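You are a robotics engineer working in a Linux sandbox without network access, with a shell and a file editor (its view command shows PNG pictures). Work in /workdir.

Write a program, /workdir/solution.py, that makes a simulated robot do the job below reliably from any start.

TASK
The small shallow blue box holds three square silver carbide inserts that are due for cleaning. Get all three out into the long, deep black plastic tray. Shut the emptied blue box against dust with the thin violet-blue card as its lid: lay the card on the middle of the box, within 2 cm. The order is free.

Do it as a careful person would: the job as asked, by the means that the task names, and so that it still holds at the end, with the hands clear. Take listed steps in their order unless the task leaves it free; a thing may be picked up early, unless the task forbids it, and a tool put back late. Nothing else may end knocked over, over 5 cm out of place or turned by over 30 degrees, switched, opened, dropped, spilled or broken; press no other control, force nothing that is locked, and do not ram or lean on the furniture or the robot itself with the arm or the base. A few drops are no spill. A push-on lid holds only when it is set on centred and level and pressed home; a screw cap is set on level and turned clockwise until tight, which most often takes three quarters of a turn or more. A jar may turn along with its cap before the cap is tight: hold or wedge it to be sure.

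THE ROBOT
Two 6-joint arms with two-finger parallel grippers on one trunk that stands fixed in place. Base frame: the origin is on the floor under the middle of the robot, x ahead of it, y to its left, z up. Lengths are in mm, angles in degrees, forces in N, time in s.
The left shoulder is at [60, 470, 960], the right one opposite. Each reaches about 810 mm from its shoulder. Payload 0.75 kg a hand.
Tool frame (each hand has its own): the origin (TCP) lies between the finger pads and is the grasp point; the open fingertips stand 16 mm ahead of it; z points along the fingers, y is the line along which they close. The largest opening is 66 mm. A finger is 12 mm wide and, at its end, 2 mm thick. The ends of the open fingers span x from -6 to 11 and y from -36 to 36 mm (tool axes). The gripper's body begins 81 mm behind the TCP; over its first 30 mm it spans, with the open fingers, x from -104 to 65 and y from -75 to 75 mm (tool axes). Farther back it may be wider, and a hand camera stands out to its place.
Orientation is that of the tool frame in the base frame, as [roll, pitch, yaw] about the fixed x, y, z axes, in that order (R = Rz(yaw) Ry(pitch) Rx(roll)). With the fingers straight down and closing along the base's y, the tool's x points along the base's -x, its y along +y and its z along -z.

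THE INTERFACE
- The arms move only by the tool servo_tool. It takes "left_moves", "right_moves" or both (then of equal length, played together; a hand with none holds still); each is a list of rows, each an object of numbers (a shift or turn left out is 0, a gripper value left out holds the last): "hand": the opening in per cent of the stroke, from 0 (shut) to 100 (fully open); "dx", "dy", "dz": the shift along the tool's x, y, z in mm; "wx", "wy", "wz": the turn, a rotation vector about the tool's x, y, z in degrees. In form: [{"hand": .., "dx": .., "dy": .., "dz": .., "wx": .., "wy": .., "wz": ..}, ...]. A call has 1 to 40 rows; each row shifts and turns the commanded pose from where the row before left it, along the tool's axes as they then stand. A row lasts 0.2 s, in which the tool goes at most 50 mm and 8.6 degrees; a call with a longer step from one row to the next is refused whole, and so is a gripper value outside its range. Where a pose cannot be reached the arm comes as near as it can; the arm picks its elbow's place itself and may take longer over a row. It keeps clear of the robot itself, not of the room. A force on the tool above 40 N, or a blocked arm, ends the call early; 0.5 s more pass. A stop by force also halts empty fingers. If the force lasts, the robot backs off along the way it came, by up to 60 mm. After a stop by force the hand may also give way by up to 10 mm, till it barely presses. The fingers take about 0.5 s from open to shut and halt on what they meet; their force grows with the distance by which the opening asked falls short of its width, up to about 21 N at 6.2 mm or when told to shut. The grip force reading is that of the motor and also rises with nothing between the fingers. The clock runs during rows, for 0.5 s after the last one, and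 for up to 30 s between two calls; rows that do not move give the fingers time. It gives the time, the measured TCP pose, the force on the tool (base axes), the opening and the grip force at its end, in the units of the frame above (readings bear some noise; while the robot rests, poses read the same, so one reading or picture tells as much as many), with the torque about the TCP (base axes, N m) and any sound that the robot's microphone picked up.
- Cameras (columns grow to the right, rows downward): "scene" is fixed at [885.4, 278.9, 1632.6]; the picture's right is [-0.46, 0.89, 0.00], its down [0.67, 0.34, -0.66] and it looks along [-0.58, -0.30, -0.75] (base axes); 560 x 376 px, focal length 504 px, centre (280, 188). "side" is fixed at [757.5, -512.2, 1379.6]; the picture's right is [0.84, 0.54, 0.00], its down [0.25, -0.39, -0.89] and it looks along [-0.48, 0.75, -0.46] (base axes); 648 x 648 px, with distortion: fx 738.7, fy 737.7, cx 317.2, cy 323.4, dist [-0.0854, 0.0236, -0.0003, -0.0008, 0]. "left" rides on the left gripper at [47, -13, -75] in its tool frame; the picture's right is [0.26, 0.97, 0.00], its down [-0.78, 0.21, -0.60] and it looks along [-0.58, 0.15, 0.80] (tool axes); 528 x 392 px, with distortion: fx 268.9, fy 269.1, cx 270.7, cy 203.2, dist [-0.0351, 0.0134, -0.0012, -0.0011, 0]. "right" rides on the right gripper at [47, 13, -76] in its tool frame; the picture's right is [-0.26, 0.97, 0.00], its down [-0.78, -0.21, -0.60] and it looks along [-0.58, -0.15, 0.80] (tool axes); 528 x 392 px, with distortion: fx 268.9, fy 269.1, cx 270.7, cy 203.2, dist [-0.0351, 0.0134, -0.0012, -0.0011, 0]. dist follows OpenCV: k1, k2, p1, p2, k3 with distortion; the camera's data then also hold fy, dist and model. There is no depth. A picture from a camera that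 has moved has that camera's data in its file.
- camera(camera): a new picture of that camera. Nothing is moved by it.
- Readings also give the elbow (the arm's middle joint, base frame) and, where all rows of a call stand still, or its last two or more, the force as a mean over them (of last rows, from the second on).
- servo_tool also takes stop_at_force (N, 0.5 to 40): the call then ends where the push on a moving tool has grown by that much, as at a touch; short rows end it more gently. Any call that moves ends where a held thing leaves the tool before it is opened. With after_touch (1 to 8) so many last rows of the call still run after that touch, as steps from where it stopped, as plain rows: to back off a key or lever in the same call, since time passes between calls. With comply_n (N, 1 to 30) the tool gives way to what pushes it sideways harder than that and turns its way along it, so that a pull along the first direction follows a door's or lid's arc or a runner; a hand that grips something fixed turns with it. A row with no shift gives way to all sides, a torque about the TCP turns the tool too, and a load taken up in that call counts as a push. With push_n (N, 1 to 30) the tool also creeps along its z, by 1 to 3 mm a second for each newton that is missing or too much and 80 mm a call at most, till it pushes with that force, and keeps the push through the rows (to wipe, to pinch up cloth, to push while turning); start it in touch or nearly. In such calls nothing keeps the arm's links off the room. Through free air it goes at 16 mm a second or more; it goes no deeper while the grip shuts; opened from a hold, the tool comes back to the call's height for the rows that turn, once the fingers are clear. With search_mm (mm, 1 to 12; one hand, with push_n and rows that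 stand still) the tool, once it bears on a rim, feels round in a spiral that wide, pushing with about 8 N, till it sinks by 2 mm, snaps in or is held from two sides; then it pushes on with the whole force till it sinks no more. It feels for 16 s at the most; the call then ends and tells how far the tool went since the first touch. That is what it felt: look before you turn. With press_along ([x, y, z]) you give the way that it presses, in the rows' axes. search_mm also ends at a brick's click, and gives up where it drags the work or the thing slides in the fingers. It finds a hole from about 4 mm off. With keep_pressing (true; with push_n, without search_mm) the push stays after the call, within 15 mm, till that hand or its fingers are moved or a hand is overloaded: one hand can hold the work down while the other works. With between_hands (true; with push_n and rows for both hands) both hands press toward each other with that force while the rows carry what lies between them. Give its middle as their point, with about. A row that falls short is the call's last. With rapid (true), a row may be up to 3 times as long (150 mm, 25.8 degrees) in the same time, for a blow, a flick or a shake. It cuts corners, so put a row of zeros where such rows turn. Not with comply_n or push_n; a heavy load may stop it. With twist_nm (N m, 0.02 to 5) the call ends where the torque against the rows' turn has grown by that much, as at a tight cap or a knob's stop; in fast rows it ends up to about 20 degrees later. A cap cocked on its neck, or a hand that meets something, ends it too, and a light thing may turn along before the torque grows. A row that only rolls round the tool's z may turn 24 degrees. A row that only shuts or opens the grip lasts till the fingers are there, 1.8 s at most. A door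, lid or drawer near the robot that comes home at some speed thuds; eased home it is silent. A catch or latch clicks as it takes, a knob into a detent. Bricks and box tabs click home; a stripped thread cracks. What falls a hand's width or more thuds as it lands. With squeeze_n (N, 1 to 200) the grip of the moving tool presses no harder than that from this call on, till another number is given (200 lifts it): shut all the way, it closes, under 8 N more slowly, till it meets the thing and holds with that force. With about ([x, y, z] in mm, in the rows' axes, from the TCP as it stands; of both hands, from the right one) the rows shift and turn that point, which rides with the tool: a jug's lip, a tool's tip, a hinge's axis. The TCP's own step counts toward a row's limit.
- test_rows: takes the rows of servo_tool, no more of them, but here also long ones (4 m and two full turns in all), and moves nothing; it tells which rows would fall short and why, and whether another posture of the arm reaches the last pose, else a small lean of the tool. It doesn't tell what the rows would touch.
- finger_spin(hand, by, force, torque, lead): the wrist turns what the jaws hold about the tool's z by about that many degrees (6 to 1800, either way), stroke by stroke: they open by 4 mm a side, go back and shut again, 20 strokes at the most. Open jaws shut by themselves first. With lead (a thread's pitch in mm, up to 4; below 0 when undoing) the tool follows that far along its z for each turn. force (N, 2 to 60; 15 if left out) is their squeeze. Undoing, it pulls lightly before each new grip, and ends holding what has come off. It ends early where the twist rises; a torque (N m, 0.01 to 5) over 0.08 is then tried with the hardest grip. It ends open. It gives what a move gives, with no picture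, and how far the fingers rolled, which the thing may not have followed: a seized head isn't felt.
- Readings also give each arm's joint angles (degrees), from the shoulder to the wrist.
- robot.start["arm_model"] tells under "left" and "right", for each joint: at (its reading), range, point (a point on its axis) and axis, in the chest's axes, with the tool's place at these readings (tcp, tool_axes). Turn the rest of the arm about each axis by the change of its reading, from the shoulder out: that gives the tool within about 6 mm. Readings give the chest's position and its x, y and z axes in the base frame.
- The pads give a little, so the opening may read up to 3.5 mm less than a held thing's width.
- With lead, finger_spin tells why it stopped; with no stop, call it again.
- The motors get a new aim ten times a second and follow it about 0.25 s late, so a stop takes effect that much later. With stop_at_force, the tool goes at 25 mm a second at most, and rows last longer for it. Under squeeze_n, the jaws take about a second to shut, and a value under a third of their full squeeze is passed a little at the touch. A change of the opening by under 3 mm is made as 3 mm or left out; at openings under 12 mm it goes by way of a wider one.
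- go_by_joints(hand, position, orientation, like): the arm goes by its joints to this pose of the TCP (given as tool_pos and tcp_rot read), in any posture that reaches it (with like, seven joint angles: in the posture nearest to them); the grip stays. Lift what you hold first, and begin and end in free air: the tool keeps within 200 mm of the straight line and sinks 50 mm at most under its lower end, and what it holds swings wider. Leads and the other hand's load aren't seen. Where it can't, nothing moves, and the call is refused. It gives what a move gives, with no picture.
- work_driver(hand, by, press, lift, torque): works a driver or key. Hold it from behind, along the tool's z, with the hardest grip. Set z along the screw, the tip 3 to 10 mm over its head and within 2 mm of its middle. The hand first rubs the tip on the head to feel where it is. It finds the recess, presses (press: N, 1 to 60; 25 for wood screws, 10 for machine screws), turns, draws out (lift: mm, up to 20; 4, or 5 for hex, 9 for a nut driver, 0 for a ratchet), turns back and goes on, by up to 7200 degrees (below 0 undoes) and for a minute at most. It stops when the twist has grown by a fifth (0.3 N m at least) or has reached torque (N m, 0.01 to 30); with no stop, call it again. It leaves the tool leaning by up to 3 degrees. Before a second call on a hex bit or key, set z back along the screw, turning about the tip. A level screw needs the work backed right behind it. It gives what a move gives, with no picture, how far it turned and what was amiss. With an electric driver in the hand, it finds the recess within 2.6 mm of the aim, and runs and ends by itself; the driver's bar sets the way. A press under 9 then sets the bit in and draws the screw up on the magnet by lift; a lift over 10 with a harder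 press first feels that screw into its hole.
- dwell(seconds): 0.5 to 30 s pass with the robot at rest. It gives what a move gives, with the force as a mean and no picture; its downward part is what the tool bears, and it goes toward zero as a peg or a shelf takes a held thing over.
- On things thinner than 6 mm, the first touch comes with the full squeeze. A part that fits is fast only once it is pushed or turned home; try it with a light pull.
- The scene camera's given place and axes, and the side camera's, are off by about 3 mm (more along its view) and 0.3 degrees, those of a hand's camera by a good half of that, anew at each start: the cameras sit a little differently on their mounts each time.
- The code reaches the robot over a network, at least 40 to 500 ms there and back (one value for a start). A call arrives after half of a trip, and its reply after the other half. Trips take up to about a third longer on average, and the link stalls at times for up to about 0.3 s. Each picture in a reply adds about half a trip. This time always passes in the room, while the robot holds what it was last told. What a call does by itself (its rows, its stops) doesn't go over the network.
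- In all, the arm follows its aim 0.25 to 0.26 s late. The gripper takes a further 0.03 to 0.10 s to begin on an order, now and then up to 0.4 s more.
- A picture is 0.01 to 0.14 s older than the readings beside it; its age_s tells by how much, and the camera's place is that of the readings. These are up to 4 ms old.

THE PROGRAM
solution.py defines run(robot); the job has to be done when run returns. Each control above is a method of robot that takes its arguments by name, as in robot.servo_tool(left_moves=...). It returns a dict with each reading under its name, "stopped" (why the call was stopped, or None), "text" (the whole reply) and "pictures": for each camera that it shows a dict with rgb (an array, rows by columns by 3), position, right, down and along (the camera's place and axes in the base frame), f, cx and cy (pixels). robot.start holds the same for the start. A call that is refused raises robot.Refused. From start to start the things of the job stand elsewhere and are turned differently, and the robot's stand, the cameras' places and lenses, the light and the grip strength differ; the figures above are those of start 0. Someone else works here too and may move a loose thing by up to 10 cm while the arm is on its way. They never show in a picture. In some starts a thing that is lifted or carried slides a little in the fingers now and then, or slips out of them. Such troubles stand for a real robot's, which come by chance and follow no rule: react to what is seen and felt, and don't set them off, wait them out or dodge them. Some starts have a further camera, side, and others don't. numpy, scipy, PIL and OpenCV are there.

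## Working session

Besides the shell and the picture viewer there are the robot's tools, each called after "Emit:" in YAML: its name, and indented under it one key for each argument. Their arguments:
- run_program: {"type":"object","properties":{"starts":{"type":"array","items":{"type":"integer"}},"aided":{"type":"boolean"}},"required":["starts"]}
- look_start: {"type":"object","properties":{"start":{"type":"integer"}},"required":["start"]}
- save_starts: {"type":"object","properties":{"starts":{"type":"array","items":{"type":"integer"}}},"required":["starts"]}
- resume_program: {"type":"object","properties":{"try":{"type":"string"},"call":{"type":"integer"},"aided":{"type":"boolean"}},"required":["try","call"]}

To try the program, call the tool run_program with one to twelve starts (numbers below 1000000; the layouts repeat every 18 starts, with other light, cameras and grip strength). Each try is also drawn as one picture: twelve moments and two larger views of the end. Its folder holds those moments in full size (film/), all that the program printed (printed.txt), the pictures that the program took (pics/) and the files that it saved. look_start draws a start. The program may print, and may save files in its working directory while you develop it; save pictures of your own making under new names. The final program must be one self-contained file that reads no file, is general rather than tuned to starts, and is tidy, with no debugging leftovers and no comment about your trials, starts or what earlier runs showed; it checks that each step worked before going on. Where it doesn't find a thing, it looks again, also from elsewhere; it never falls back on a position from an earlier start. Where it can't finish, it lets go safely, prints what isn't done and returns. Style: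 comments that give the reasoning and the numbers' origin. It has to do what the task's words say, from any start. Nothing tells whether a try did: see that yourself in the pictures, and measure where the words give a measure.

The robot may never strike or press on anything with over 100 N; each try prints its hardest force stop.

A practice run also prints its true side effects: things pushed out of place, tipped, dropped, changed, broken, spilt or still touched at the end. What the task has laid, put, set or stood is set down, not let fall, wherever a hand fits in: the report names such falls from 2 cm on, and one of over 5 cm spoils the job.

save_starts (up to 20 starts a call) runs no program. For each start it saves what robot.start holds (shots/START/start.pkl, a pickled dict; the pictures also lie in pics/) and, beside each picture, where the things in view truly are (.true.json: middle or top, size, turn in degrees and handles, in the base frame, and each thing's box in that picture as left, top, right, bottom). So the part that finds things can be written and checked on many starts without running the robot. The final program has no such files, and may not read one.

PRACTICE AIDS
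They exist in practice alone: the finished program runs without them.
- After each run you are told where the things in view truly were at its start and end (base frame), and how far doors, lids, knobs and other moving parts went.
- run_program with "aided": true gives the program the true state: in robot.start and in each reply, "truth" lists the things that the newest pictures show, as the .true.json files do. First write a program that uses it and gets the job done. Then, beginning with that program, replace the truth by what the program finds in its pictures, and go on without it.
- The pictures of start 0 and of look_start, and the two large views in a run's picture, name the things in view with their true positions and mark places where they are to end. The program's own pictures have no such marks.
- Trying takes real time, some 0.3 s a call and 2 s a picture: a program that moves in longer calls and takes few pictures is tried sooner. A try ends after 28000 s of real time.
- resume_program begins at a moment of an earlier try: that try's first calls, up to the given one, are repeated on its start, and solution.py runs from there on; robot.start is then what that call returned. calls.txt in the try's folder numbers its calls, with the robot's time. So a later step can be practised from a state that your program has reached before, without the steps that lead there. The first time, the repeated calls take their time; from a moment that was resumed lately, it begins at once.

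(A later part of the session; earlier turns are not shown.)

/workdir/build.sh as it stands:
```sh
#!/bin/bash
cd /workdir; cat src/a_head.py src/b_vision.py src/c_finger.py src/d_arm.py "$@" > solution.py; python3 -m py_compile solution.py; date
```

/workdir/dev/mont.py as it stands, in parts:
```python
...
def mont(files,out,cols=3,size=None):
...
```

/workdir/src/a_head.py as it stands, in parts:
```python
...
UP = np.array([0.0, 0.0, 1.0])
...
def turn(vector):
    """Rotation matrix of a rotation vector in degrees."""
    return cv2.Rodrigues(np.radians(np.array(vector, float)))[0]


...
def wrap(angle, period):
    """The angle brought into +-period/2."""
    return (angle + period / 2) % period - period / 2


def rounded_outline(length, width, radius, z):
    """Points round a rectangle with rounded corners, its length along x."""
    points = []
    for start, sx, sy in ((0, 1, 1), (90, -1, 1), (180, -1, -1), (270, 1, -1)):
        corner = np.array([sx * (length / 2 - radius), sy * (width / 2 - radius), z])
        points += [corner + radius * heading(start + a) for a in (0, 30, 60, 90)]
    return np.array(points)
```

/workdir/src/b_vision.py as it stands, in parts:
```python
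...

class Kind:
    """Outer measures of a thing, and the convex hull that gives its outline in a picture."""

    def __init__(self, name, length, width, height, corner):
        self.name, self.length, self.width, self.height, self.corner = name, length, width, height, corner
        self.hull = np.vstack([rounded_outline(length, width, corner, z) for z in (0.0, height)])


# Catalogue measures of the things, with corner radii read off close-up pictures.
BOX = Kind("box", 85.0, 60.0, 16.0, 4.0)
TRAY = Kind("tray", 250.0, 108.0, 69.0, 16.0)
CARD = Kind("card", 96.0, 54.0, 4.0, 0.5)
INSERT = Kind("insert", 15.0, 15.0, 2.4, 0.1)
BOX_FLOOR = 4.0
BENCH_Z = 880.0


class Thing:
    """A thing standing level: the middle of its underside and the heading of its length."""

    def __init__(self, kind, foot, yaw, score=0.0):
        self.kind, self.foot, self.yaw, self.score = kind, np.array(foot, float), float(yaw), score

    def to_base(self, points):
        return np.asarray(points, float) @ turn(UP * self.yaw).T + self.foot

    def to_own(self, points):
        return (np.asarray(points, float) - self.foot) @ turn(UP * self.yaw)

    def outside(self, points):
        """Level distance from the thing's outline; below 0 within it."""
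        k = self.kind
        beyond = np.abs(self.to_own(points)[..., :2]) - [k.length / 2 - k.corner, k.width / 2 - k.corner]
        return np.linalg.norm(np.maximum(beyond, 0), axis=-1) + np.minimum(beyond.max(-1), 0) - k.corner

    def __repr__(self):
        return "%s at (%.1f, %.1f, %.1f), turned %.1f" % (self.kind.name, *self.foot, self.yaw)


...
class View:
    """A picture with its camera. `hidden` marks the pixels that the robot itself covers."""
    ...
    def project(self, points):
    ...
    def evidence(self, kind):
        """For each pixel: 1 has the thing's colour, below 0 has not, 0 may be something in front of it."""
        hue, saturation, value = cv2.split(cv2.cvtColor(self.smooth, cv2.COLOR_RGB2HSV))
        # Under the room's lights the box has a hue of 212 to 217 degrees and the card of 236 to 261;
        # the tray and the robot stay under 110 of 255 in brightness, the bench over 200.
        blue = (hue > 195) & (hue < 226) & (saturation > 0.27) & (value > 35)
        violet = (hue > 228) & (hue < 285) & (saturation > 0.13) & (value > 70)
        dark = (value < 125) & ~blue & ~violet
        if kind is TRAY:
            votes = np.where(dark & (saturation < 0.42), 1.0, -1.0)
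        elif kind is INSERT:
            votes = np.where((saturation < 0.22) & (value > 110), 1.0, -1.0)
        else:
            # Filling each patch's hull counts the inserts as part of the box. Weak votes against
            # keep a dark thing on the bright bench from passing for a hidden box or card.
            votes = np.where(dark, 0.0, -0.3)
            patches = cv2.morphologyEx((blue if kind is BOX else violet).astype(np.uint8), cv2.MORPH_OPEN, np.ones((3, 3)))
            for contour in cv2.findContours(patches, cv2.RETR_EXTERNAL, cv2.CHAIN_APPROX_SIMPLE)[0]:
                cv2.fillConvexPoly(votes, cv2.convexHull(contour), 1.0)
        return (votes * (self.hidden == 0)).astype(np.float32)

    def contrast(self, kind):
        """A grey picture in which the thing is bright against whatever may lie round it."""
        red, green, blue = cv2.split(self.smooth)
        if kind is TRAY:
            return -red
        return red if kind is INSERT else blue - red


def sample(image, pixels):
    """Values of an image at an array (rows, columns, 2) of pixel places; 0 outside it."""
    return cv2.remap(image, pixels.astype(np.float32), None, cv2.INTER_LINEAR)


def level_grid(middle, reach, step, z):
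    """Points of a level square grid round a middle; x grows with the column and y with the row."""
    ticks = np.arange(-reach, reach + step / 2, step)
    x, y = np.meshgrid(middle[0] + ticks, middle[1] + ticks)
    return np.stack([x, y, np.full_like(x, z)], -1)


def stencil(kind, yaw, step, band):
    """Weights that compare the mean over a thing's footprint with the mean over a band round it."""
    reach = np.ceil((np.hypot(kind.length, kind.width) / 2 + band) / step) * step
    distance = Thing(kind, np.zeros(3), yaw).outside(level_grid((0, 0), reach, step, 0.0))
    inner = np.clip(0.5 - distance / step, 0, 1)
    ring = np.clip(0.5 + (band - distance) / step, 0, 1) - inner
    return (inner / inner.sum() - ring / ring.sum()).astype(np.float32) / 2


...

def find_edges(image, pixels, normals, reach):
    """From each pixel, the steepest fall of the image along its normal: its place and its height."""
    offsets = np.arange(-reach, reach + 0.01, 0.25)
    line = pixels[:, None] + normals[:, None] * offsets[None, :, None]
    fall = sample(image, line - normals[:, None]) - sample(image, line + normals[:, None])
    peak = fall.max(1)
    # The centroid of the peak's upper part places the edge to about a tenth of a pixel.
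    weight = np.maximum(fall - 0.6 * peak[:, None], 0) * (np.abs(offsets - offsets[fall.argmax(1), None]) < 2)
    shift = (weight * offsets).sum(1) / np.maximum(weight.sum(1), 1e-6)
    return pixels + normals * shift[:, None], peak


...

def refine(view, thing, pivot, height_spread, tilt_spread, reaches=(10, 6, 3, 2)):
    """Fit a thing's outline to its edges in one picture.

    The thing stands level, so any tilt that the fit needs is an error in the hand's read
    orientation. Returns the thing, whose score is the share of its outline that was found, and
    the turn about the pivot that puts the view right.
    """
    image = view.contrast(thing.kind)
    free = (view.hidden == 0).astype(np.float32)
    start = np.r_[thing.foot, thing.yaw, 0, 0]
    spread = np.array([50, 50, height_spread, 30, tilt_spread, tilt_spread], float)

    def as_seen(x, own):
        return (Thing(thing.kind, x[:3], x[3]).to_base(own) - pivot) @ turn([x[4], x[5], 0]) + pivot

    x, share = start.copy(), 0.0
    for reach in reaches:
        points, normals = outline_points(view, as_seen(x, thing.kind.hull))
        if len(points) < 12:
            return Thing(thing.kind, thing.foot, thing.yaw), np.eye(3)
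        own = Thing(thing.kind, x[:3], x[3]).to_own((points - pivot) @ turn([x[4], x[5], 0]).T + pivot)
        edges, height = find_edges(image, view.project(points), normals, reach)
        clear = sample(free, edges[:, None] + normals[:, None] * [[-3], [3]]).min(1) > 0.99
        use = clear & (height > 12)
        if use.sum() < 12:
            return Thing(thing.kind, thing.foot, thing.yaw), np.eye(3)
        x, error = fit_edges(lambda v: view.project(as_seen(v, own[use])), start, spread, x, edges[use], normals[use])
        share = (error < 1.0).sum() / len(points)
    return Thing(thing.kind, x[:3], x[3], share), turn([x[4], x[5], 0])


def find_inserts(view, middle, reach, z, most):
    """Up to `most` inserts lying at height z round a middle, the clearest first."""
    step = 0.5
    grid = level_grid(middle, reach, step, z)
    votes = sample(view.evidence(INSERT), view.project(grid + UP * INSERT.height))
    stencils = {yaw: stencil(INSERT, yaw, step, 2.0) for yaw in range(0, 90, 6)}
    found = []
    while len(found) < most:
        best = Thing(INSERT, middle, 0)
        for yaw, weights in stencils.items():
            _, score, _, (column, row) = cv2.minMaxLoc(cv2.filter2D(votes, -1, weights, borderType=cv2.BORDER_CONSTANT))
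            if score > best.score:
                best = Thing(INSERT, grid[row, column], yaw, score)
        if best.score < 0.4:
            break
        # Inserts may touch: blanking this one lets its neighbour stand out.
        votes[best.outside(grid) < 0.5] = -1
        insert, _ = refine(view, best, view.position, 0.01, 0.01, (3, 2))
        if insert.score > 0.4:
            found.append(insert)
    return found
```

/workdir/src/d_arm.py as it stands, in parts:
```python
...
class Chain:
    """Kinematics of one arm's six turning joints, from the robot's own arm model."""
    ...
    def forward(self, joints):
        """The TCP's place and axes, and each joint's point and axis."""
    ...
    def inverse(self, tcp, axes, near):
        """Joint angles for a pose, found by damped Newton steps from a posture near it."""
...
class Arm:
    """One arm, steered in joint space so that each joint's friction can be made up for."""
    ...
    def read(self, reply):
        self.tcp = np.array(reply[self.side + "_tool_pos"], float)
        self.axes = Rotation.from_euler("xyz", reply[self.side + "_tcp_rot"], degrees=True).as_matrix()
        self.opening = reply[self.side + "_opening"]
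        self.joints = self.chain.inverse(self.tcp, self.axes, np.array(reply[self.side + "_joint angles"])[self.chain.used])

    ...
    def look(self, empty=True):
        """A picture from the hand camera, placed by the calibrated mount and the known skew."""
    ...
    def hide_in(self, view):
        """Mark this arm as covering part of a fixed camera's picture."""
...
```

View /tmp/l.png

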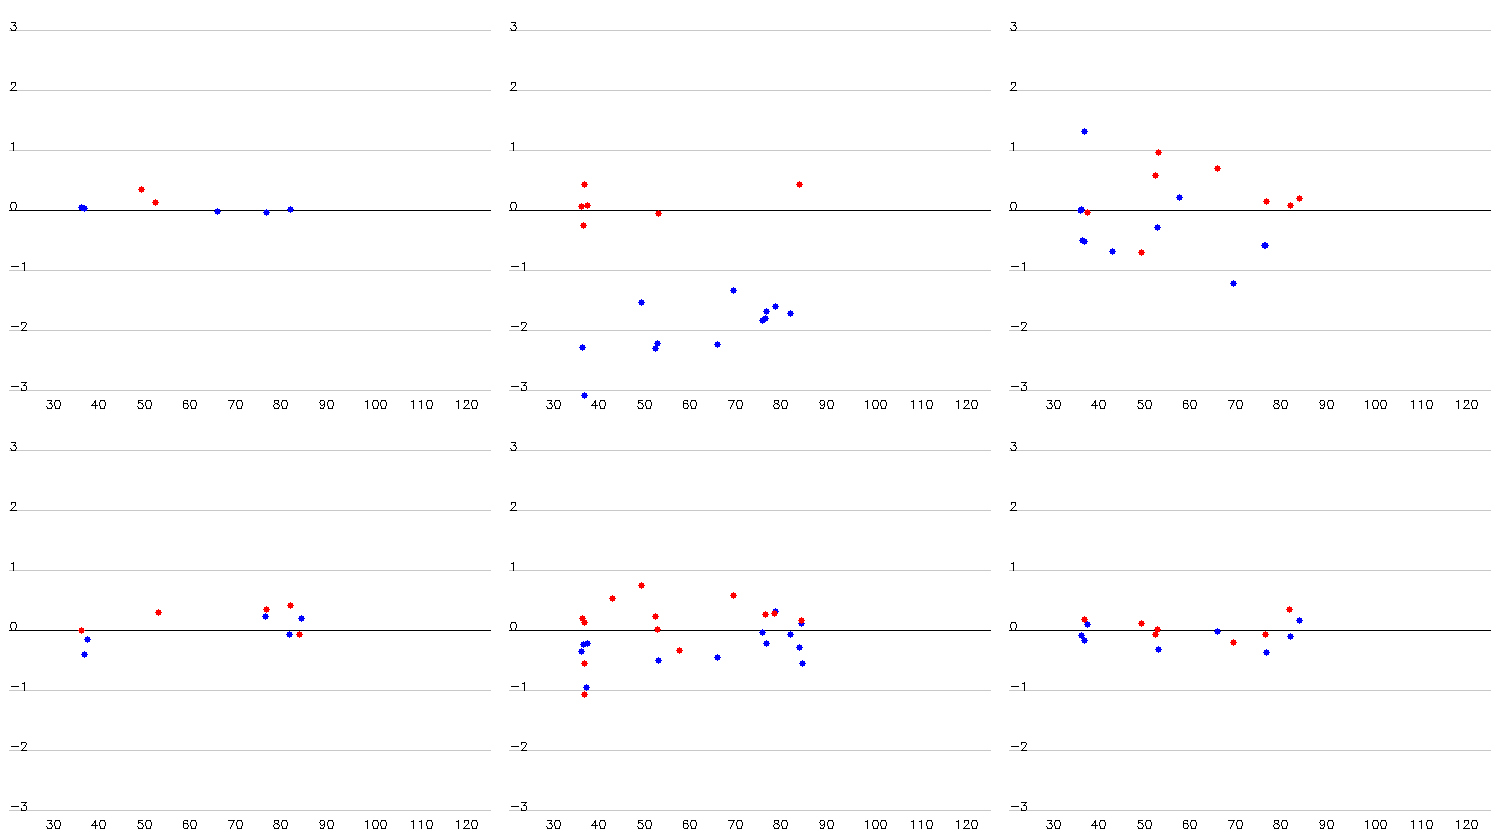

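```bash
cd /workdir && cat > dev/tau.py <<'E'
import pickle,sys
exec(''.join(open('src/'+f).read() for f in ('a_head.py','b_vision.py','c_finger.py','d_arm.py')))
np.set_printoptions(suppress=True,linewidth=220,precision=2)
rpy=lambda v:Rotation.from_euler('xyz',v,degrees=True).as_matrix()
run,side=sys.argv[1:3]
log=pickle.load(open(run+'/log.pkl','rb')); st=log[0][2]
K=Chain(st,side); cp=np.array(st[side+'_tool_pos']); cR=rpy(st[side+'_tcp_rot']); last=None
for i,(n,a,r) in enumerate(log):
    if n!='servo' or side+'_moves' not in a[1]: continue
    for row in a[1][side+'_moves']:
        cp=cp+cR@np.array([row.get(k,0) for k in('dx','dy','dz')]); cR=cR@turn([row.get(k,0) for k in('wx','wy','wz')])
    q=np.array(r[side+'_joint angles'])[K.used]; p=np.array(r[side+'_tool_pos']); R=rpy(r[side+'_tcp_rot'])
    qm=K.inverse(p,R,q); qc=K.inverse(cp,cR,q)
    pl,_,pts,h=K.forward(qm)
    F=np.array(r[side+'_ft_force']); T=np.array(r[side+'_wrist_torque'])
    tau=-(np.cross(h,pl-pts)@F/1000+h@T)
    if last is not None: print('%3d'%i,'z %.1f'%p[2],'q',qm[[1,2,4]].round(1),'dq',(qm-last)[[1,2,4]],'lag',(qc-qm)[[1,2,4]],'tau',tau[[1,2,4]],'read-mine',(q-qm)[[1,2,4]].round(1))
    last=qm
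E
python3 dev/tau.py runs/005_start1 left | head -70
```

```text
  4 z 931.7 q [39.5 54.8 85.5] dq [  4.34   8.56 -13.23] lag [-0.06  0.95 -0.51] tau [2.57 2.15 0.47] read-mine [-0.  -0.1  0. ]
  5 z 930.5 q [39.5 55.1 85.5] dq [-0.03  0.29 -0.04] lag [-2.18  1.09 -0.61] tau [1.5  6.05 4.81] read-mine [ 0.   0.  -0.1]
  7 z 905.1 q [39.4 60.1 80. ] dq [-0.06  5.05 -5.41] lag [-2.13  0.5  -0.35] tau [1.12 6.3  4.95] read-mine [ 0.1 -0.1  0.1]
  8 z 908.1 q [39.4 59.6 80.6] dq [-0.01 -0.56  0.54] lag [-2.28  0.2  -0.33] tau [-3.19 -1.09  0.63] read-mine [-0.   0.  -0.1]
 10 z 908.8 q [34.6 67.9 77. ] dq [-4.77  8.31 -3.6 ] lag [-2.23  0.69 -0.45] tau [0.83 5.93 4.38] read-mine [ 0.1 -0.2  0.1]
 12 z 907.9 q [40.  58.6 81.1] dq [ 5.31 -9.29  4.16] lag [ 0.4  -0.58  0.46] tau [-2.59 -6.35 -4.32] read-mine [ 0.  -0.1  0.1]
 13 z 908.8 q [40.  58.3 81.5] dq [ 0.09 -0.33  0.37] lag [ 0.44 -0.58  0.39] tau [-2.51 -6.22 -4.26] read-mine [ 0.1 -0.1  0.1]
 14 z 908.9 q [40.1 58.1 81.6] dq [ 0.09 -0.19  0.08] lag [ 0.43 -0.55  0.43] tau [-1.34 -3.53 -2.48] read-mine [ 0.1 -0.1  0. ]
 16 z 903.2 q [40.7 58.2 81. ] dq [ 0.56  0.1  -0.63] lag [ 0.18  0.32 -0.2 ] tau [ 0.07 -2.89 -2.53] read-mine [ 0.  -0.1  0. ]
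 17 z 903.1 q [40.6 58.3 80.8] dq [-0.05  0.11 -0.14] lag [ 0.31  0.44 -0.38] tau [ 1.29 -1.96 -2.52] read-mine [ 0.1 -0.2  0.2]
 19 z 903.4 q [40.7 58.2 80.7] dq [ 0.03 -0.11 -0.06] lag [ 0.28  0.55 -0.32] tau [ 1.41 -1.88 -2.29] read-mine [ 0.  -0.1  0.1]
 21 z 929.2 q [39.9 54.6 85.3] dq [-0.75 -3.6   4.51] lag [-2.23 -0.29  0.02] tau [-3.01 -0.24  1.39] read-mine [ 0.1 -0.1  0. ]
 23 z 985.1 q [39.4 44.8 94.7] dq [-0.48 -9.8   9.42] lag [ 0.47 -0.7   0.53] tau [-2.87 -6.42 -5.06] read-mine [ 0.1 -0.1  0. ]
 24 z 984.9 q [43.7 38.  86. ] dq [ 4.24 -6.76 -8.67] lag [ 0.06  0.02 -0.36] tau [-2.59 -6.18 -5.77] read-mine [ 0.1 -0.2  0.1]
 26 z 912.0 q [50.6 38.3 84.6] dq [ 6.95  0.32 -1.42] lag [-0.26  0.58 -0.23] tau [ 0.29 -0.85 -1.22] read-mine [ 0.1 -0.1  0.1]
 27 z 909.9 q [50.7 38.6 85.6] dq [0.03 0.23 1.02] lag [-2.76  1.28 -0.56] tau [2.6  6.61 6.07] read-mine [ 0.  -0.1  0.1]
 28 z 910.6 q [50.5 38.8 85.3] dq [-0.17  0.2  -0.31] lag [-2.86  1.38 -0.92] tau [-4.16 -2.7  -0.58] read-mine [ 0.1 -0.3  0.1]
 29 z 904.5 q [50.6 39.7 84.2] dq [ 0.12  0.94 -1.06] lag [-2.99  1.63 -1.03] tau [2.98 7.25 6.47] read-mine [-0. -0. -0.]
 30 z 904.0 q [50.4 40.2 83.8] dq [-0.19  0.46 -0.41] lag [-2.79  1.53 -0.99] tau [3.28 7.3  6.3 ] read-mine [ 0.1 -0.1  0.1]
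 31 z 904.0 q [50.2 40.6 83.5] dq [-0.24  0.47 -0.37] lag [-2.53  1.42 -0.99] tau [2.61 6.85 6.1 ] read-mine [ 0.1 -0.2  0.1]
 33 z 904.3 q [50.2 40.5 83.5] dq [ 0.02 -0.1   0.08] lag [-2.56  1.52 -1.06] tau [2.93 6.62 5.68] read-mine [-0.   0.1 -0.1]
 34 z 992.0 q [42.6 38.6 86.2] dq [-7.61 -1.9   2.72] lag [-3.09  1.31 -1.07] tau [-4.52 -2.3   0.2 ] read-mine [ 0. -0. -0.]
 36 z 995.7 q [32.9 54.2 91.3] dq [-9.7  15.57  5.09] lag [-2.32  0.58  0.22] tau [1.01 6.22 5.74] read-mine [ 0.1 -0.2  0.1]
 38 z 936.9 q [25.5 78.7 68.1] dq [ -7.37  24.47 -23.26] lag [-1.69  0.14 -0.22] tau [0.36 5.36 3.7 ] read-mine [ 0.1 -0.1  0. ]
 39 z 933.2 q [25.9 78.9 67.9] dq [ 0.33  0.19 -0.14] lag [ 0.56 -0.27  0.35] tau [ 1.74  0.8  -0.19] read-mine [ 0.  -0.1  0.1]
 40 z 930.4 q [26.2 78.8 68.1] dq [ 0.33 -0.04  0.13] lag [ 0.52 -0.69  0.48] tau [-0.99 -4.44 -2.74] read-mine [ 0. -0.  0.]
 41 z 930.8 q [26.5 78.3 68.4] dq [ 0.27 -0.54  0.34] lag [ 0.36 -0.59  0.34] tau [-0.78 -4.33 -2.76] read-mine [ 0.  -0.1 -0. ]
 42 z 931.8 q [26.6 77.9 68.7] dq [ 0.13 -0.4   0.34] lag [ 0.24 -0.36  0.01] tau [-1.45 -5.28 -3.2 ] read-mine [ 0.  -0.1 -0. ]
 44 z 936.9 q [26.1 77.8 67.8] dq [-0.51 -0.06 -0.98] lag [-1.84 -0.4  -0.05] tau [-1.61  1.87  1.88] read-mine [ 0. -0.  0.]
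 45 z 935.5 q [26.2 77.8 68.1] dq [ 0.14 -0.01  0.35] lag [ 0.55 -0.4   0.33] tau [ 0.82 -1.55 -1.5 ] read-mine [ 0.1 -0.1  0.1]
 47 z 907.8 q [27.8 80.6 64.4] dq [ 1.63  2.75 -3.76] lag [ 0.34  0.32 -0.35] tau [ 2.58  1.6  -0.15] read-mine [ 0.1 -0.1  0. ]
 48 z 912.7 q [27.3 80.6 63.6] dq [-0.51  0.01 -0.71] lag [-1.6  -0.59  0.3 ] tau [-1.38  2.54  2.26] read-mine [ 0.1 -0.1  0.1]
 49 z 911.0 q [27.6 80.4 64.3] dq [ 0.3  -0.23  0.63] lag [ 0.49 -0.46  0.28] tau [-0.84 -4.26 -2.71] read-mine [ 0.1 -0.2  0. ]
 50 z 911.0 q [27.6 80.4 64.3] dq [ 0.01 -0.01 -0.02] lag [ 0.53 -0.45  0.3 ] tau [-0.29 -2.82 -1.83] read-mine [ 0.1 -0.2  0. ]
 51 z 910.9 q [27.7 80.3 64.2] dq [ 0.03 -0.02 -0.01] lag [ 0.54 -0.42  0.31] tau [-0.03 -2.55 -1.87] read-mine [ 0.  -0.1  0.1]
 53 z 904.9 q [28.1 80.8 63.2] dq [ 0.46  0.45 -1.07] lag [ 0.65 -0.05  0.02] tau [2.4  1.69 0.01] read-mine [-0.  -0.1  0. ]
 54 z 904.6 q [28.1 80.9 62.9] dq [-0.03  0.14 -0.32] lag [ 0.81 -0.    0.04] tau [3.9  2.92 0.3 ] read-mine [ 0.1 -0.1  0. ]
 56 z 904.2 q [28.2 80.8 63. ] dq [ 0.1  -0.11  0.18] lag [ 0.7   0.11 -0.15] tau [ 0.4  -3.44 -2.48] read-mine [ 0.  -0.1  0.1]
 58 z 928.3 q [26.7 78.4 67. ] dq [-1.46 -2.43  3.98] lag [-1.81 -0.59  0.26] tau [-3.75 -1.64  0.64] read-mine [ 0.1 -0.1  0.1]
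 60 z 985.3 q [24.3 71.3 76.3] dq [-2.46 -7.07  9.27] lag [-1.35 -1.23  0.57] tau [-3.69 -1.95  0.45] read-mine [ 0. -0.  0.]
 61 z 986.7 q [42.8 38.5 92. ] dq [ 18.57 -32.79  15.72] lag [ 0.42 -0.53  0.13] tau [-3.97 -6.93 -5.56] read-mine [ 0.1 -0.1  0.1]
 63 z 913.4 q [49.9 39.2 90.3] dq [ 7.03  0.67 -1.67] lag [ 0.07 -0.05 -0.22] tau [-3.39 -6.6  -5.64] read-mine [ 0.1 -0.2  0.1]
 64 z 910.7 q [50.2 39.1 89.6] dq [ 0.34 -0.12 -0.72] lag [-0.28  1.54 -0.95] tau [3.34 2.23 0.39] read-mine [ 0.1 -0.1 -0. ]
 66 z 906.8 q [50.6 39.1 89.6] dq [ 0.4  -0.02 -0.02] lag [-0.68  1.55 -0.93] tau [-1.15 -3.34 -3.14] read-mine [-0.  -0.1  0. ]
 67 z 982.7 q [43.4 38.2 91.5] dq [-7.19 -0.83  1.94] lag [-2.29 -0.51  0.18] tau [-4.48 -2.05  0.55] read-mine [ 0.1 -0.1  0.1]
 68 z 987.8 q [43.2 37.7 91.8] dq [-0.21 -0.57  0.29] lag [-2.44 -0.01 -0.1 ] tau [-3.78 -1.37  0.91] read-mine [ 0.1 -0.2  0.1]
 70 z 994.9 q [34.7 51.1 93.7] dq [-8.49 13.49  1.89] lag [-1.54 -0.7   0.74] tau [-1.19  2.21  3.16] read-mine [-0.   0.1 -0.1]
 72 z 934.1 q [23.9 83.9 58.4] dq [-10.81  32.71 -35.32] lag [-1.73  0.07 -0.07] tau [-0.6   4.65  3.34] read-mine [ 0.1 -0.1  0. ]
 74 z 934.2 q [23.9 83.8 58.2] dq [-0.01 -0.09 -0.2 ] lag [-1.94  0.16 -0.72] tau [-3.41 -2.16 -0.36] read-mine [-0.   0.  -0.1]
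 76 z 914.2 q [25.2 86.  53.8] dq [ 1.29  2.19 -4.41] lag [ 0.43  0.2  -0.29] tau [2.97 2.23 0.23] read-mine [ 0.1 -0.2  0.1]
 77 z 911.2 q [25.2 86.3 53.8] dq [0.03 0.36 0.04] lag [ 0.47 -0.06  0.57] tau [2.53 2.03 0.72] read-mine [ 0.1 -0.1  0.1]
 79 z 911.5 q [25.2 86.4 53.1] dq [-0.02  0.1  -0.75] lag [ 0.49 -0.16  0.1 ] tau [ 0.73 -1.56 -1.18] read-mine [ 0.1 -0.1  0.1]
 80 z 910.8 q [25.3 86.2 53.9] dq [ 0.12 -0.18  0.81] lag [ 0.37 -0.12  0.17] tau [ 1.02 -0.95 -0.8 ] read-mine [-0.   0.1 -0.1]
 81 z 910.2 q [25.4 86.2 53.8] dq [ 0.08 -0.01 -0.02] lag [ 0.29  0.13 -0.46] tau [ 0.54 -2.1  -1.81] read-mine [-0. -0. -0.]
 82 z 910.6 q [25.3 86.3 53.7] dq [-0.08  0.08 -0.19] lag [-1.92  0.11 -0.44] tau [-1.9   1.65  1.61] read-mine [ 0.1 -0.1  0. ]
 84 z 910.5 q [25.3 86.6 52.7] dq [-0.04  0.26 -0.99] lag [-1.34  0.48 -0.55] tau [0.14 3.73 2.28] read-mine [ 0.  -0.1  0. ]
 86 z 909.7 q [25.2 86.9 52.3] dq [-0.09  0.28 -0.34] lag [-1.25  0.2  -0.21] tau [-0.47  2.82  2.01] read-mine [ 0.1 -0.1 -0. ]
```

```bash
cd /workdir && python3 - <<'E'
import re
s=open('src/b_vision.py').read()
a=s.index('class Kind:'); b=s.index('class Thing:')
s=s[:a]+'''class Kind:
    """Outer measures of a thing, and the convex hull that gives its outline in a picture."""

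    def __init__(self, name, length, width, height, corner):
        self.name, self.length, self.width, self.height, self.corner = name, length, width, height, corner
        self.hull = np.vstack([rounded_outline(length, width, corner, z) for z in (0.0, height)])
        self.period = 90 if length == width else 180


# Measures of the things, with corner radii read off close-up pictures.
BOX = Kind("box", 85.0, 60.0, 16.0, 4.0)
TRAY = Kind("tray", 250.0, 108.0, 69.0, 16.0)
CARD = Kind("card", 96.0, 54.0, 4.0, 0.5)
INSERT = Kind("insert", 15.0, 15.0, 2.4, 0.1)
WALL = 4.0          # thickness of the floor and the walls of both box and tray
BENCH_Z = 880.0     # a first guess only: the hand camera measures the height, and the fingers feel for it


'''+s[b:]
s=s.replace('''    def __repr__(self):''','''    def distance(self, other):
        return np.linalg.norm((self.foot - other.foot)[:2])

    def shifted(self, by):
        return Thing(self.kind, self.foot + by, self.yaw, self.score)

    def turned_like(self, other):
        """The same thing, told by that one of its equal headings which is nearest to the other's."""
        return Thing(self.kind, self.foot, other.yaw + wrap(self.yaw - other.yaw, self.kind.period), self.score)

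    def __repr__(self):''')
a=s.index('        if kind is TRAY:\n            votes'); b=s.index('            # Filling each')
s=s[:a]+'''        if kind is TRAY:
            votes = np.where(dark & (saturation < 0.42), 1.0, -1.0)
        else:
'''+s[b:]
a=s.index('    def contrast('); b=s.index('def sample(')
s=s[:a]+'''    def contrast(self, kind, ground=None):
        """A grey picture in which a thing is bright against its ground (the box, the tray, or None: the bench).

        Ratios, in per cent on a log scale, are the same in the hand's shadow and at any exposure.
        """
        red, _, blue = cv2.split(100 * np.log(self.smooth + 10))
        if kind is TRAY:
            return -red
        if ground is TRAY:
            return blue
        return red - blue if ground is BOX else blue - red


'''+s[b:]
a=s.index('def stencil('); b=s.index('def find_edges(')
s=s[:a]+'''def stencil(kind, yaw, step, band, hole=0.0):
    """Weights that compare the mean over a thing's footprint with the mean over a band round it."""
    reach = np.ceil((np.hypot(kind.length, kind.width) / 2 + band) / step) * step
    grid = level_grid((0, 0), reach, step, 0.0)
    distance = Thing(kind, np.zeros(3), yaw).outside(grid)
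    inner = np.clip(0.5 - distance / step, 0, 1)
    ring = np.clip(0.5 + (band - distance) / step, 0, 1) - inner
    inner *= np.linalg.norm(grid, axis=-1) >= hole
    return (inner / inner.sum() - ring / ring.sum()).astype(np.float32)


def best_match(image, grid, allowed, kind, yaw, weights):
    """The thing at the allowed grid point where a stencil answers most."""
    scores = cv2.filter2D(image, -1, weights, borderType=cv2.BORDER_REPLICATE)
    _, score, _, (column, row) = cv2.minMaxLoc(scores, allowed.astype(np.uint8))
    return Thing(kind, grid[row, column], yaw, score)


def locate(views, kind, middle, reach):
    """Where, within reach of a middle and at its height, a thing fits the pictures best (score 1 at most).

    A spot lies under the thing only if both its foot and its top fall within the thing's outline,
    so the lesser vote of the two levels gives the footprint without any smear from perspective.
    """
    step = kind.width / 30
    grid = level_grid(middle, reach + 0.75 * kind.length, step, middle[2])
    allowed = np.abs(grid - middle).max(-1) <= reach
    votes = []
    for view in views:
        evidence = view.evidence(kind)
        votes.append(np.minimum(*(sample(evidence, view.project(grid + UP * h)) for h in (0, kind.height))))
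    votes = np.clip(np.sum(votes, 0), -1, 1) / 2
    best = lambda yaws: max((best_match(votes, grid, allowed, kind, yaw, stencil(kind, yaw, step, 5 * step))
                             for yaw in yaws), key=lambda thing: thing.score)
    return best(best(range(0, 180, 10)).yaw + np.arange(-6, 7, 1.5))


'''+s[b:]
s=s.replace("def refine(view, thing, pivot, height_spread, tilt_spread, reaches=(10, 6, 3, 2)):","def refine(view, thing, pivot, height_spread, tilt_spread, reaches=(10, 6, 3, 2), ground=None):")
s=s.replace("image = view.contrast(thing.kind)","image = view.contrast(thing.kind, ground)")
s=s.replace("use = clear & (height > 12)","use = clear & (height > 7)")
a=s.index('def find_inserts(')
s=s[:a]+'''def find_inserts(view, ground, middle, reach):
    """The inserts within reach of a middle, on the floor of the box or the tray or (ground None) on the bench."""
    kind = ground and ground.kind
    step = 0.75
    grid = level_grid(middle, reach + INSERT.length, step, middle[2])
    pixels = view.project(grid + UP * INSERT.height)
    seen = sample((view.hidden == 0).astype(np.float32), pixels) > 0.99
    if ground:
        seen &= ground.outside(grid) < -WALL / 2
    allowed = seen & (np.abs(grid - middle).max(-1) <= reach)
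    if not allowed.any():
        return []
    image = sample(view.contrast(INSERT, kind), pixels)
    blank = np.median(image[seen])
    image[~seen] = blank
    # The stencil leaves out the countersunk hole, 9 mm across, through which the ground shows.
    stencils = {yaw: stencil(INSERT, yaw, step, 2.0, 4.5) for yaw in range(0, 90, 10)}
    found = []
    for _ in range(8):
        best = max((best_match(image, grid, allowed, INSERT, *item) for item in stencils.items()), key=lambda t: t.score)
        if best.score < LEAST_CONTRAST[kind]:
            break
        # Inserts may touch: blanking this one lets its neighbour stand out.
        image[best.outside(grid) < 0.5] = blank
        allowed &= best.outside(grid) > 0
        insert, _ = refine(view, best, view.position, 0.01, 0.01, (3, 2), kind)
        dbg('      cand', best, round(best.score), round(insert.score, 2))  # DEV
        if insert.score > 0.5:
            found.append(insert)
    return found
'''
s=s.replace("def find_inserts(","# An insert stands out by about 80 % in the box, 60 % in the tray and 25 % on the bench; half of that must show.\nLEAST_CONTRAST = {BOX: 35, TRAY: 25, None: 10}\n\n\ndef find_inserts(")
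open('src/b_vision.py','w').write(s)
E
cat > dev/lib.py <<'E'
import pickle,sys,json,glob,time
exec(''.join(open('/workdir/src/'+f).read() for f in ('a_head.py','b_vision.py','c_finger.py','d_arm.py')))
np.set_printoptions(suppress=True,linewidth=220,precision=1)
VERB=[False]
def dbg(*a):
    if VERB[0]: print(*a)
sys.path.insert(0,'/workdir/dev'); from mont import mont
def draw(view,things,scale=1,mask=True):
    im=view.rgb[...,::-1].copy()
    if mask:
        im[view.hidden>0]=(im[view.hidden>0]*0.6+np.array([0,90,0])).astype(np.uint8)
    im=cv2.resize(im,None,fx=scale,fy=scale,interpolation=cv2.INTER_CUBIC)
    for t in things:
        if t is None: continue
        for part in np.split(t.kind.hull,2):
            cv2.polylines(im,[np.clip(((view.project(t.to_base(part))+0.5)*scale-0.5)*16,-1e6,1e6).astype(np.int32)],True,(0,0,255),1,cv2.LINE_AA,4)
    return im
E
cat > dev/tv1.py <<'E'
exec(open('/workdir/dev/lib.py').read())
N={'insert tray':BOX,'diamond hone card':CARD,'green wet grinder trough':TRAY}
for s in sorted(int(p.split('/')[1]) for p in glob.glob('shots/*')):
    d=pickle.load(open(f'shots/{s}/start.pkl','rb')); T={t['name']:t for t in json.load(open(f'shots/{s}/pics/000_scene.true.json'))['things']}
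    t0=time.time(); out=[]
    class R: start=d
    arms=[Arm(R,k) for k in('left','right')]
    v=View(d['pictures']['scene'])
    for a in arms: a.hide_in(v)
    fit=[]
    for n,k in N.items():
        th=locate([v],k,np.array([450,0,880.]),380)
        f,_=refine(v,th,v.position,0.01,0.01,(4,3,2)); fit.append(f)
        for t in (th,f): out.append('%s %5.1f %5.1f %4.1f s%.2f'%(k.name[0],*(t.foot-T[n]['centre'])[:2],wrap(t.yaw-T[n]['yaw']-(90 if k is TRAY else 0),180),t.score))
    cv2.imwrite(f'/tmp/f{s}.png',draw(v,fit))
    print('%3d'%s,' | '.join(out),'%.1fs'%(time.time()-t0))
mont([f'/tmp/f{s}.png' for s in (2,3,5,9,15,17)],'/tmp/m.png',3)
E
python3 dev/tv1.py
```

```text
  0 b  -1.8   0.2 -1.5 s0.53 | b  -3.7  -0.7 -0.4 s0.00 | c  -2.6  -3.2  0.0 s0.59 | c  -3.9  -2.9 -0.1 s0.64 | t  -4.3   0.1  1.5 s0.94 | t  -7.3  -3.3  0.0 s0.66 0.7s
  1 b   2.2   0.2 -1.5 s0.56 | b   2.2   0.4 -0.0 s0.39 | c   2.4  -0.4 -1.5 s0.60 | c   2.8   0.3 -0.2 s1.00 | t   2.1   0.1  0.0 s0.93 | t   0.6   1.7 -0.2 s0.39 0.6s
  2 b   6.2   4.2  1.5 s0.55 | b   6.5   4.9 -0.3 s0.78 | c   6.4   3.6  0.0 s0.57 | c   5.9   5.0 -0.2 s0.83 | t -16.3   9.7 -11.5 s0.62 | t  -6.0   5.8 -9.7 s0.27 0.6s
  3 b   2.2   6.2  4.5 s0.24 | b   6.5   6.0  0.2 s0.44 | c   2.0   1.0  0.0 s0.57 | c  -0.2   0.2  0.3 s0.51 | t   1.7   3.7  1.0 s0.84 | t  -3.4  -0.8  0.1 s0.61 0.6s
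  4 b  -1.8   2.2 -1.5 s0.53 | b  -0.9  -0.6  0.5 s0.53 | c  -3.0   1.6  0.0 s0.30 | c  -0.2   2.8  0.0 s0.37 | t  -6.9   1.5  0.0 s0.39 | t   2.3   0.3 -2.7 s0.23 0.6s
  5 b   2.2  -5.8  1.5 s0.54 | b   1.4  -3.5 -0.0 s0.48 | c   3.6  -7.2  0.0 s0.38 | c   5.3  -4.0 -0.0 s0.48 | t   0.9  -5.3  0.5 s0.74 | t  -0.1  -1.9  0.3 s0.58 0.6s
  6 b   0.2   4.2 -1.5 s0.53 | b  -0.6  -0.7  0.2 s0.56 | c  -2.2  -0.4 -1.5 s0.57 | c  -1.1  -2.1 -0.1 s0.38 | t  -4.7   6.9 -1.5 s0.66 | t   0.9  -4.5 -0.2 s0.63 0.6s
  7 b   0.2   4.2 -1.5 s0.50 | b  -2.1   5.0 -0.2 s0.20 | c   1.6   6.0  0.0 s0.56 | c   0.8   7.6 -0.2 s0.91 | t   2.1   6.5  0.0 s0.79 | t   0.2   4.0 -0.9 s0.60 0.6s
  8 b  -1.8   0.2  1.5 s0.54 | b  -1.1   0.9  0.7 s0.00 | c  -0.6   1.2 -1.5 s0.60 | c  -1.1   1.9  0.1 s0.89 | t  -0.3  -2.9  0.0 s0.93 | t  -1.2   2.5 -0.2 s0.56 0.6s
  9 b  -7.8  -9.8 88.5 s0.18 | b -10.9  -5.4 89.9 s0.34 | c   3.0   5.8  0.0 s0.59 | c   3.0   6.4 -0.1 s0.88 | t   2.5   3.7 -1.5 s0.61 | t   2.0   5.1  0.7 s0.51 0.6s
 10 b   2.2   0.2 -1.5 s0.31 | b   4.6  -1.0 -0.0 s0.45 | c   1.2   0.8  0.0 s0.41 | c   3.4   3.7 -0.1 s0.49 | t   2.5  -0.3  0.0 s0.86 | t  -2.0   3.7 -0.4 s0.58 0.6s
 11 b   6.2  -1.8  1.5 s0.56 | b   4.9  -2.1 -0.1 s0.02 | c   4.8  -1.8  0.0 s0.55 | c   4.8  -2.2 -0.0 s0.95 | t   6.1  -0.3  0.0 s0.84 | t   5.2  -2.0 -0.3 s0.17 0.6s
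 12 b   0.2   0.2 -1.5 s0.56 | b   0.3   0.7 -0.4 s0.05 | c   1.0   0.6 -1.5 s0.60 | c   0.5  -0.2 -0.4 s1.00 | t  -1.1   2.9  0.0 s0.85 | t   0.2  -0.8 -0.4 s0.28 0.6s
 13 b   4.2   6.2 -1.5 s0.57 | b   3.0   8.3 -0.3 s0.39 | c   4.0   7.8  0.0 s0.57 | c   3.7   9.4 -0.1 s0.76 | t   2.5   5.1 -1.0 s0.85 | t   3.8   8.4 -0.7 s0.70 0.6s
 14 b   4.2  -1.8 -1.5 s0.51 | b   6.4  -3.6 -0.5 s0.80 | c   2.8  -2.0  0.0 s0.54 | c   4.2  -3.3 -0.2 s0.53 | t   1.1   0.9 -2.5 s0.79 | t   8.7  -4.3 -0.4 s0.60 0.6s
 15 b  -1.8   2.2  1.5 s0.53 | b  -3.3   4.7  0.8 s0.29 | c   0.8   7.2  4.5 s0.13 | c  -3.3   1.9 -1.2 s0.43 | t  -1.1   0.1 -1.5 s0.86 | t  -2.6   4.7 -0.4 s0.61 0.6s
 16 b   2.2  -5.8 -1.5 s0.52 | b   2.2  -7.8  0.5 s0.74 | c   3.0  -4.6  0.0 s0.57 | c   3.1  -5.5 -0.2 s0.55 | t  -4.3  -7.5 -1.5 s0.64 | t   4.7  -8.9 -1.2 s0.76 0.6s
 17 b   0.2  -3.8  1.5 s0.55 | b   1.6  -1.7  0.4 s0.74 | c   1.4  -2.0  1.5 s0.47 | c   1.0  -5.6  0.4 s0.70 | t   0.9  -3.7 -0.5 s0.91 | t   0.3  -1.1 -0.0 s0.23 0.6s
```

View /tmp/m.png

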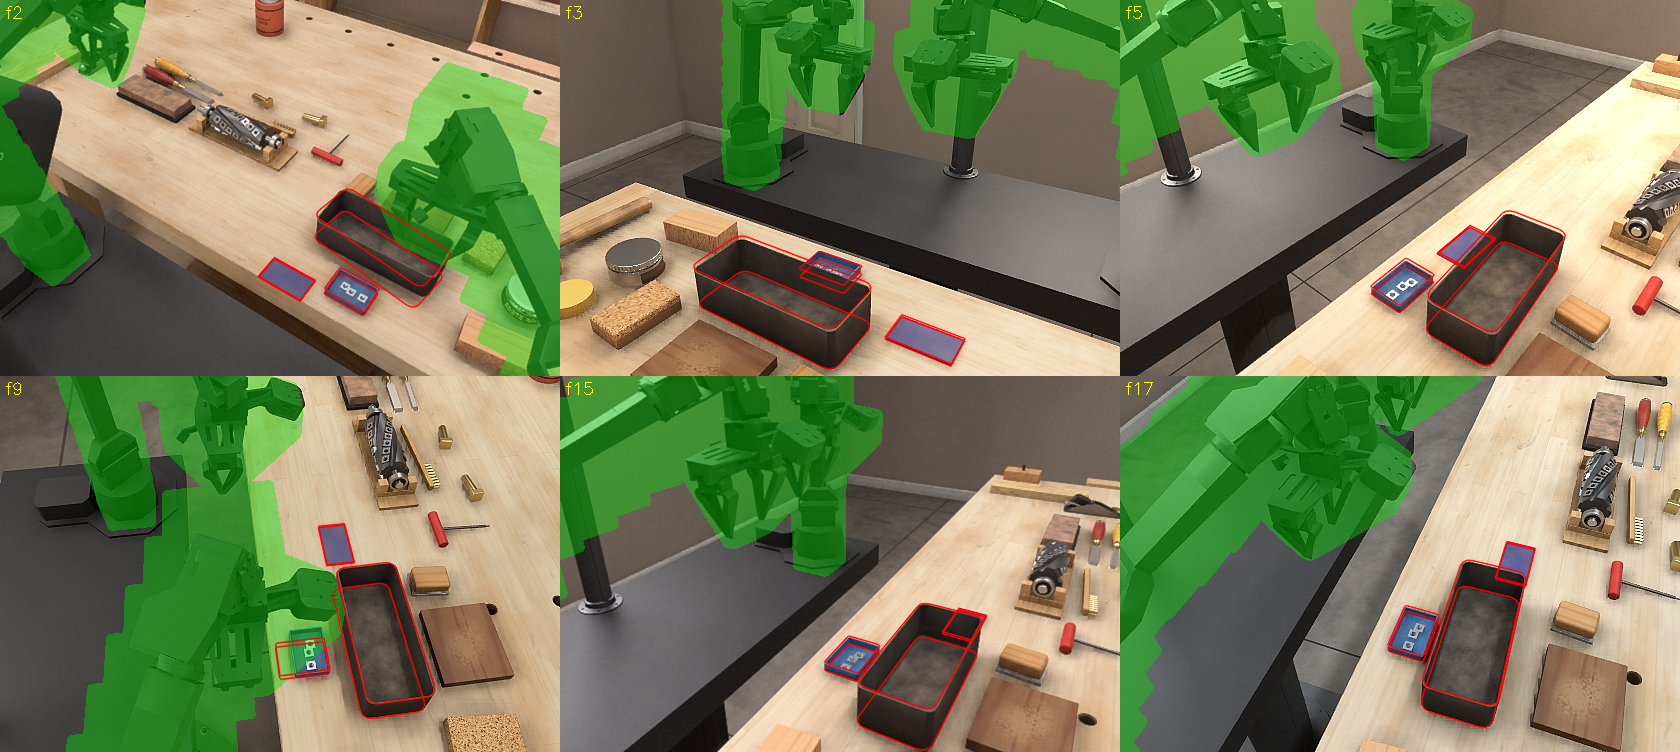

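```bash
cd /workdir && python3 - <<'E'
s=open('src/b_vision.py').read()
a=s.index('    def contrast('); b=s.index('def sample(')
s=s[:a]+'''
def contrast(rgb, kind, ground=None):
    """A grey picture in which a thing is bright against its ground: the box, the tray or (None) the bench."""
    red, _, blue = cv2.split(rgb)
    if kind is TRAY:
        return -red
    if ground is TRAY:
        return blue
    return red - blue / 2 if ground is BOX else blue - red


'''+s[b:]
s=s.replace("image = view.contrast(thing.kind, ground)","image = contrast(view.smooth, thing.kind, ground)")
s=s.replace("    image = sample(view.contrast(INSERT, kind), pixels)\n","    # On a log scale, in per cent, a contrast is the same in the hand's shadow and at any exposure.\n    image = sample(contrast(100 * np.log(view.smooth + 10), INSERT, kind), pixels)\n")
s=s.replace("dark = (value < 125) & ~blue & ~violet","dark = (value < 0.6 * np.percentile(value, 98)) & ~blue & ~violet")
s=s.replace("dark & (saturation < 0.42)","dark & (saturation * value < 0.27 * value + 6)")
open('src/b_vision.py','w').write(s)
E
cat > dev/replay.py <<'E'
exec(open('/workdir/dev/lib.py').read())
def hand_views(run,side,skew=None):
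    """yield (index, arm, view) for each hand picture of a log"""
    log=pickle.load(open(run+'/log.pkl','rb'))
    class R:
        start=log[0][2]
        def camera(self,camera): return self.cur
    r=R(); arm=Arm(r,side)
    if skew is not None: arm.skew=turn(skew)
    for i,(n,a,rep) in enumerate(log):
        if n in('servo','go_by_joints'): arm.read(rep)
        if n=='camera' and a==side:
            r.cur=rep; yield i,arm,arm.look(arm.opening<50 or arm.opening>56 or i<5)
E
cat > /tmp/t.py <<'E'
exec(open('/workdir/dev/replay.py').read())
ims=[]
VERB[0]=True
for i,arm,v in hand_views('runs/005_start1','left',[2.5,-3.3,0]):
    if i in (3,25,35,62,69,71):
        t=locate([v],TRAY,np.array([460,32,883.]),110); t8=locate([v],TRAY,np.array([460,32,883.]),8)
        f,c=refine(v,t8,arm.tcp,0.01,0.01,(14,8,4,3))
        print(i,t,round(t.score,2),'|',t8,round(t8.score,2),'|',f,round(f.score,2))
        print(find_inserts(v,f,f.foot+UP*4,110))
        ims+=[draw(v,[f]),cv2.cvtColor(((v.evidence(TRAY)+1)*127).astype(np.uint8),cv2.COLOR_GRAY2BGR)]
mont(ims,'/tmp/m.png',4)
E
python3 /tmp/t.py; python3 - <<'E'
import pickle
log=pickle.load(open('/workdir/runs/005_start1/log.pkl','rb'))
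print([i for i,l in enumerate(log) if l[0]=='camera'])
E
```

```text
3 tray at (446.9, 112.5, 883.0), turned 73.0 0.28 | tray at (466.1, 30.9, 883.0), turned 164.5 0.18 | tray at (466.5, 43.9, 883.0), turned 170.0 0.01
[]
25 tray at (461.3, 33.3, 883.0), turned 87.0 0.3 | tray at (462.5, 34.5, 883.0), turned 84.0 0.3 | tray at (455.9, 32.0, 883.0), turned 92.6 0.07
[]
35 tray at (461.3, 33.3, 883.0), turned 87.0 0.33 | tray at (458.9, 34.5, 883.0), turned 87.0 0.34 | tray at (457.4, 32.3, 883.0), turned 91.1 0.12
      cand insert at (459.2, 34.8, 887.0), turned 0.0 72 1.0
[insert at (459.2, 34.9, 887.0), turned -1.0]
62 tray at (482.9, 108.9, 883.0), turned 70.0 0.26 | tray at (458.9, 30.9, 883.0), turned 86.0 0.25 | tray at (456.7, 29.0, 883.0), turned 87.3 0.07
      cand insert at (457.7, 33.7, 887.0), turned 0.0 77 1.0
[insert at (457.7, 33.5, 887.0), turned -1.2]
69 tray at (461.3, 33.3, 883.0), turned 85.5 0.28 | tray at (458.9, 30.9, 883.0), turned 84.5 0.27 | tray at (458.2, 30.5, 883.0), turned 88.0 0.07
      cand insert at (458.4, 34.5, 887.0), turned 0.0 74 1.0
      cand insert at (462.9, 60.0, 887.0), turned 0.0 72 1.0
[insert at (458.1, 34.1, 887.0), turned -1.3, insert at (462.9, 59.9, 887.0), turned 0.1]
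71 tray at (425.3, 119.7, 883.0), turned 83.0 0.23 | tray at (466.1, 27.3, 883.0), turned 158.5 0.13 | tray at (456.6, 10.8, 883.0), turned 143.5 0.0
      cand insert at (456.1, 32.0, 887.0), turned 0.0 89 0.75
      cand insert at (460.6, 57.5, 887.0), turned 0.0 82 0.77
      cand insert at (370.6, 18.5, 887.0), turned 50.0 27 0.18
      cand insert at (358.6, 28.3, 887.0), turned 50.0 34 0.35
      cand insert at (372.9, 36.5, 887.0), turned 50.0 28 0.27
      cand insert at (346.6, 37.3, 887.0), turned 50.0 27 0.0
      cand insert at (360.1, 45.5, 887.0), turned 50.0 36 0.0
      cand insert at (372.1, 55.3, 887.0), turned 50.0 34 0.3
[insert at (456.6, 32.4, 887.0), turned -1.1, insert at (461.4, 58.2, 887.0), turned 0.2]
[3, 6, 9, 11, 15, 18, 20, 22, 25, 32, 35, 37, 43, 46, 52, 55, 57, 59, 62, 65, 69, 71, 73, 75, 78, 83, 85, 87]
```

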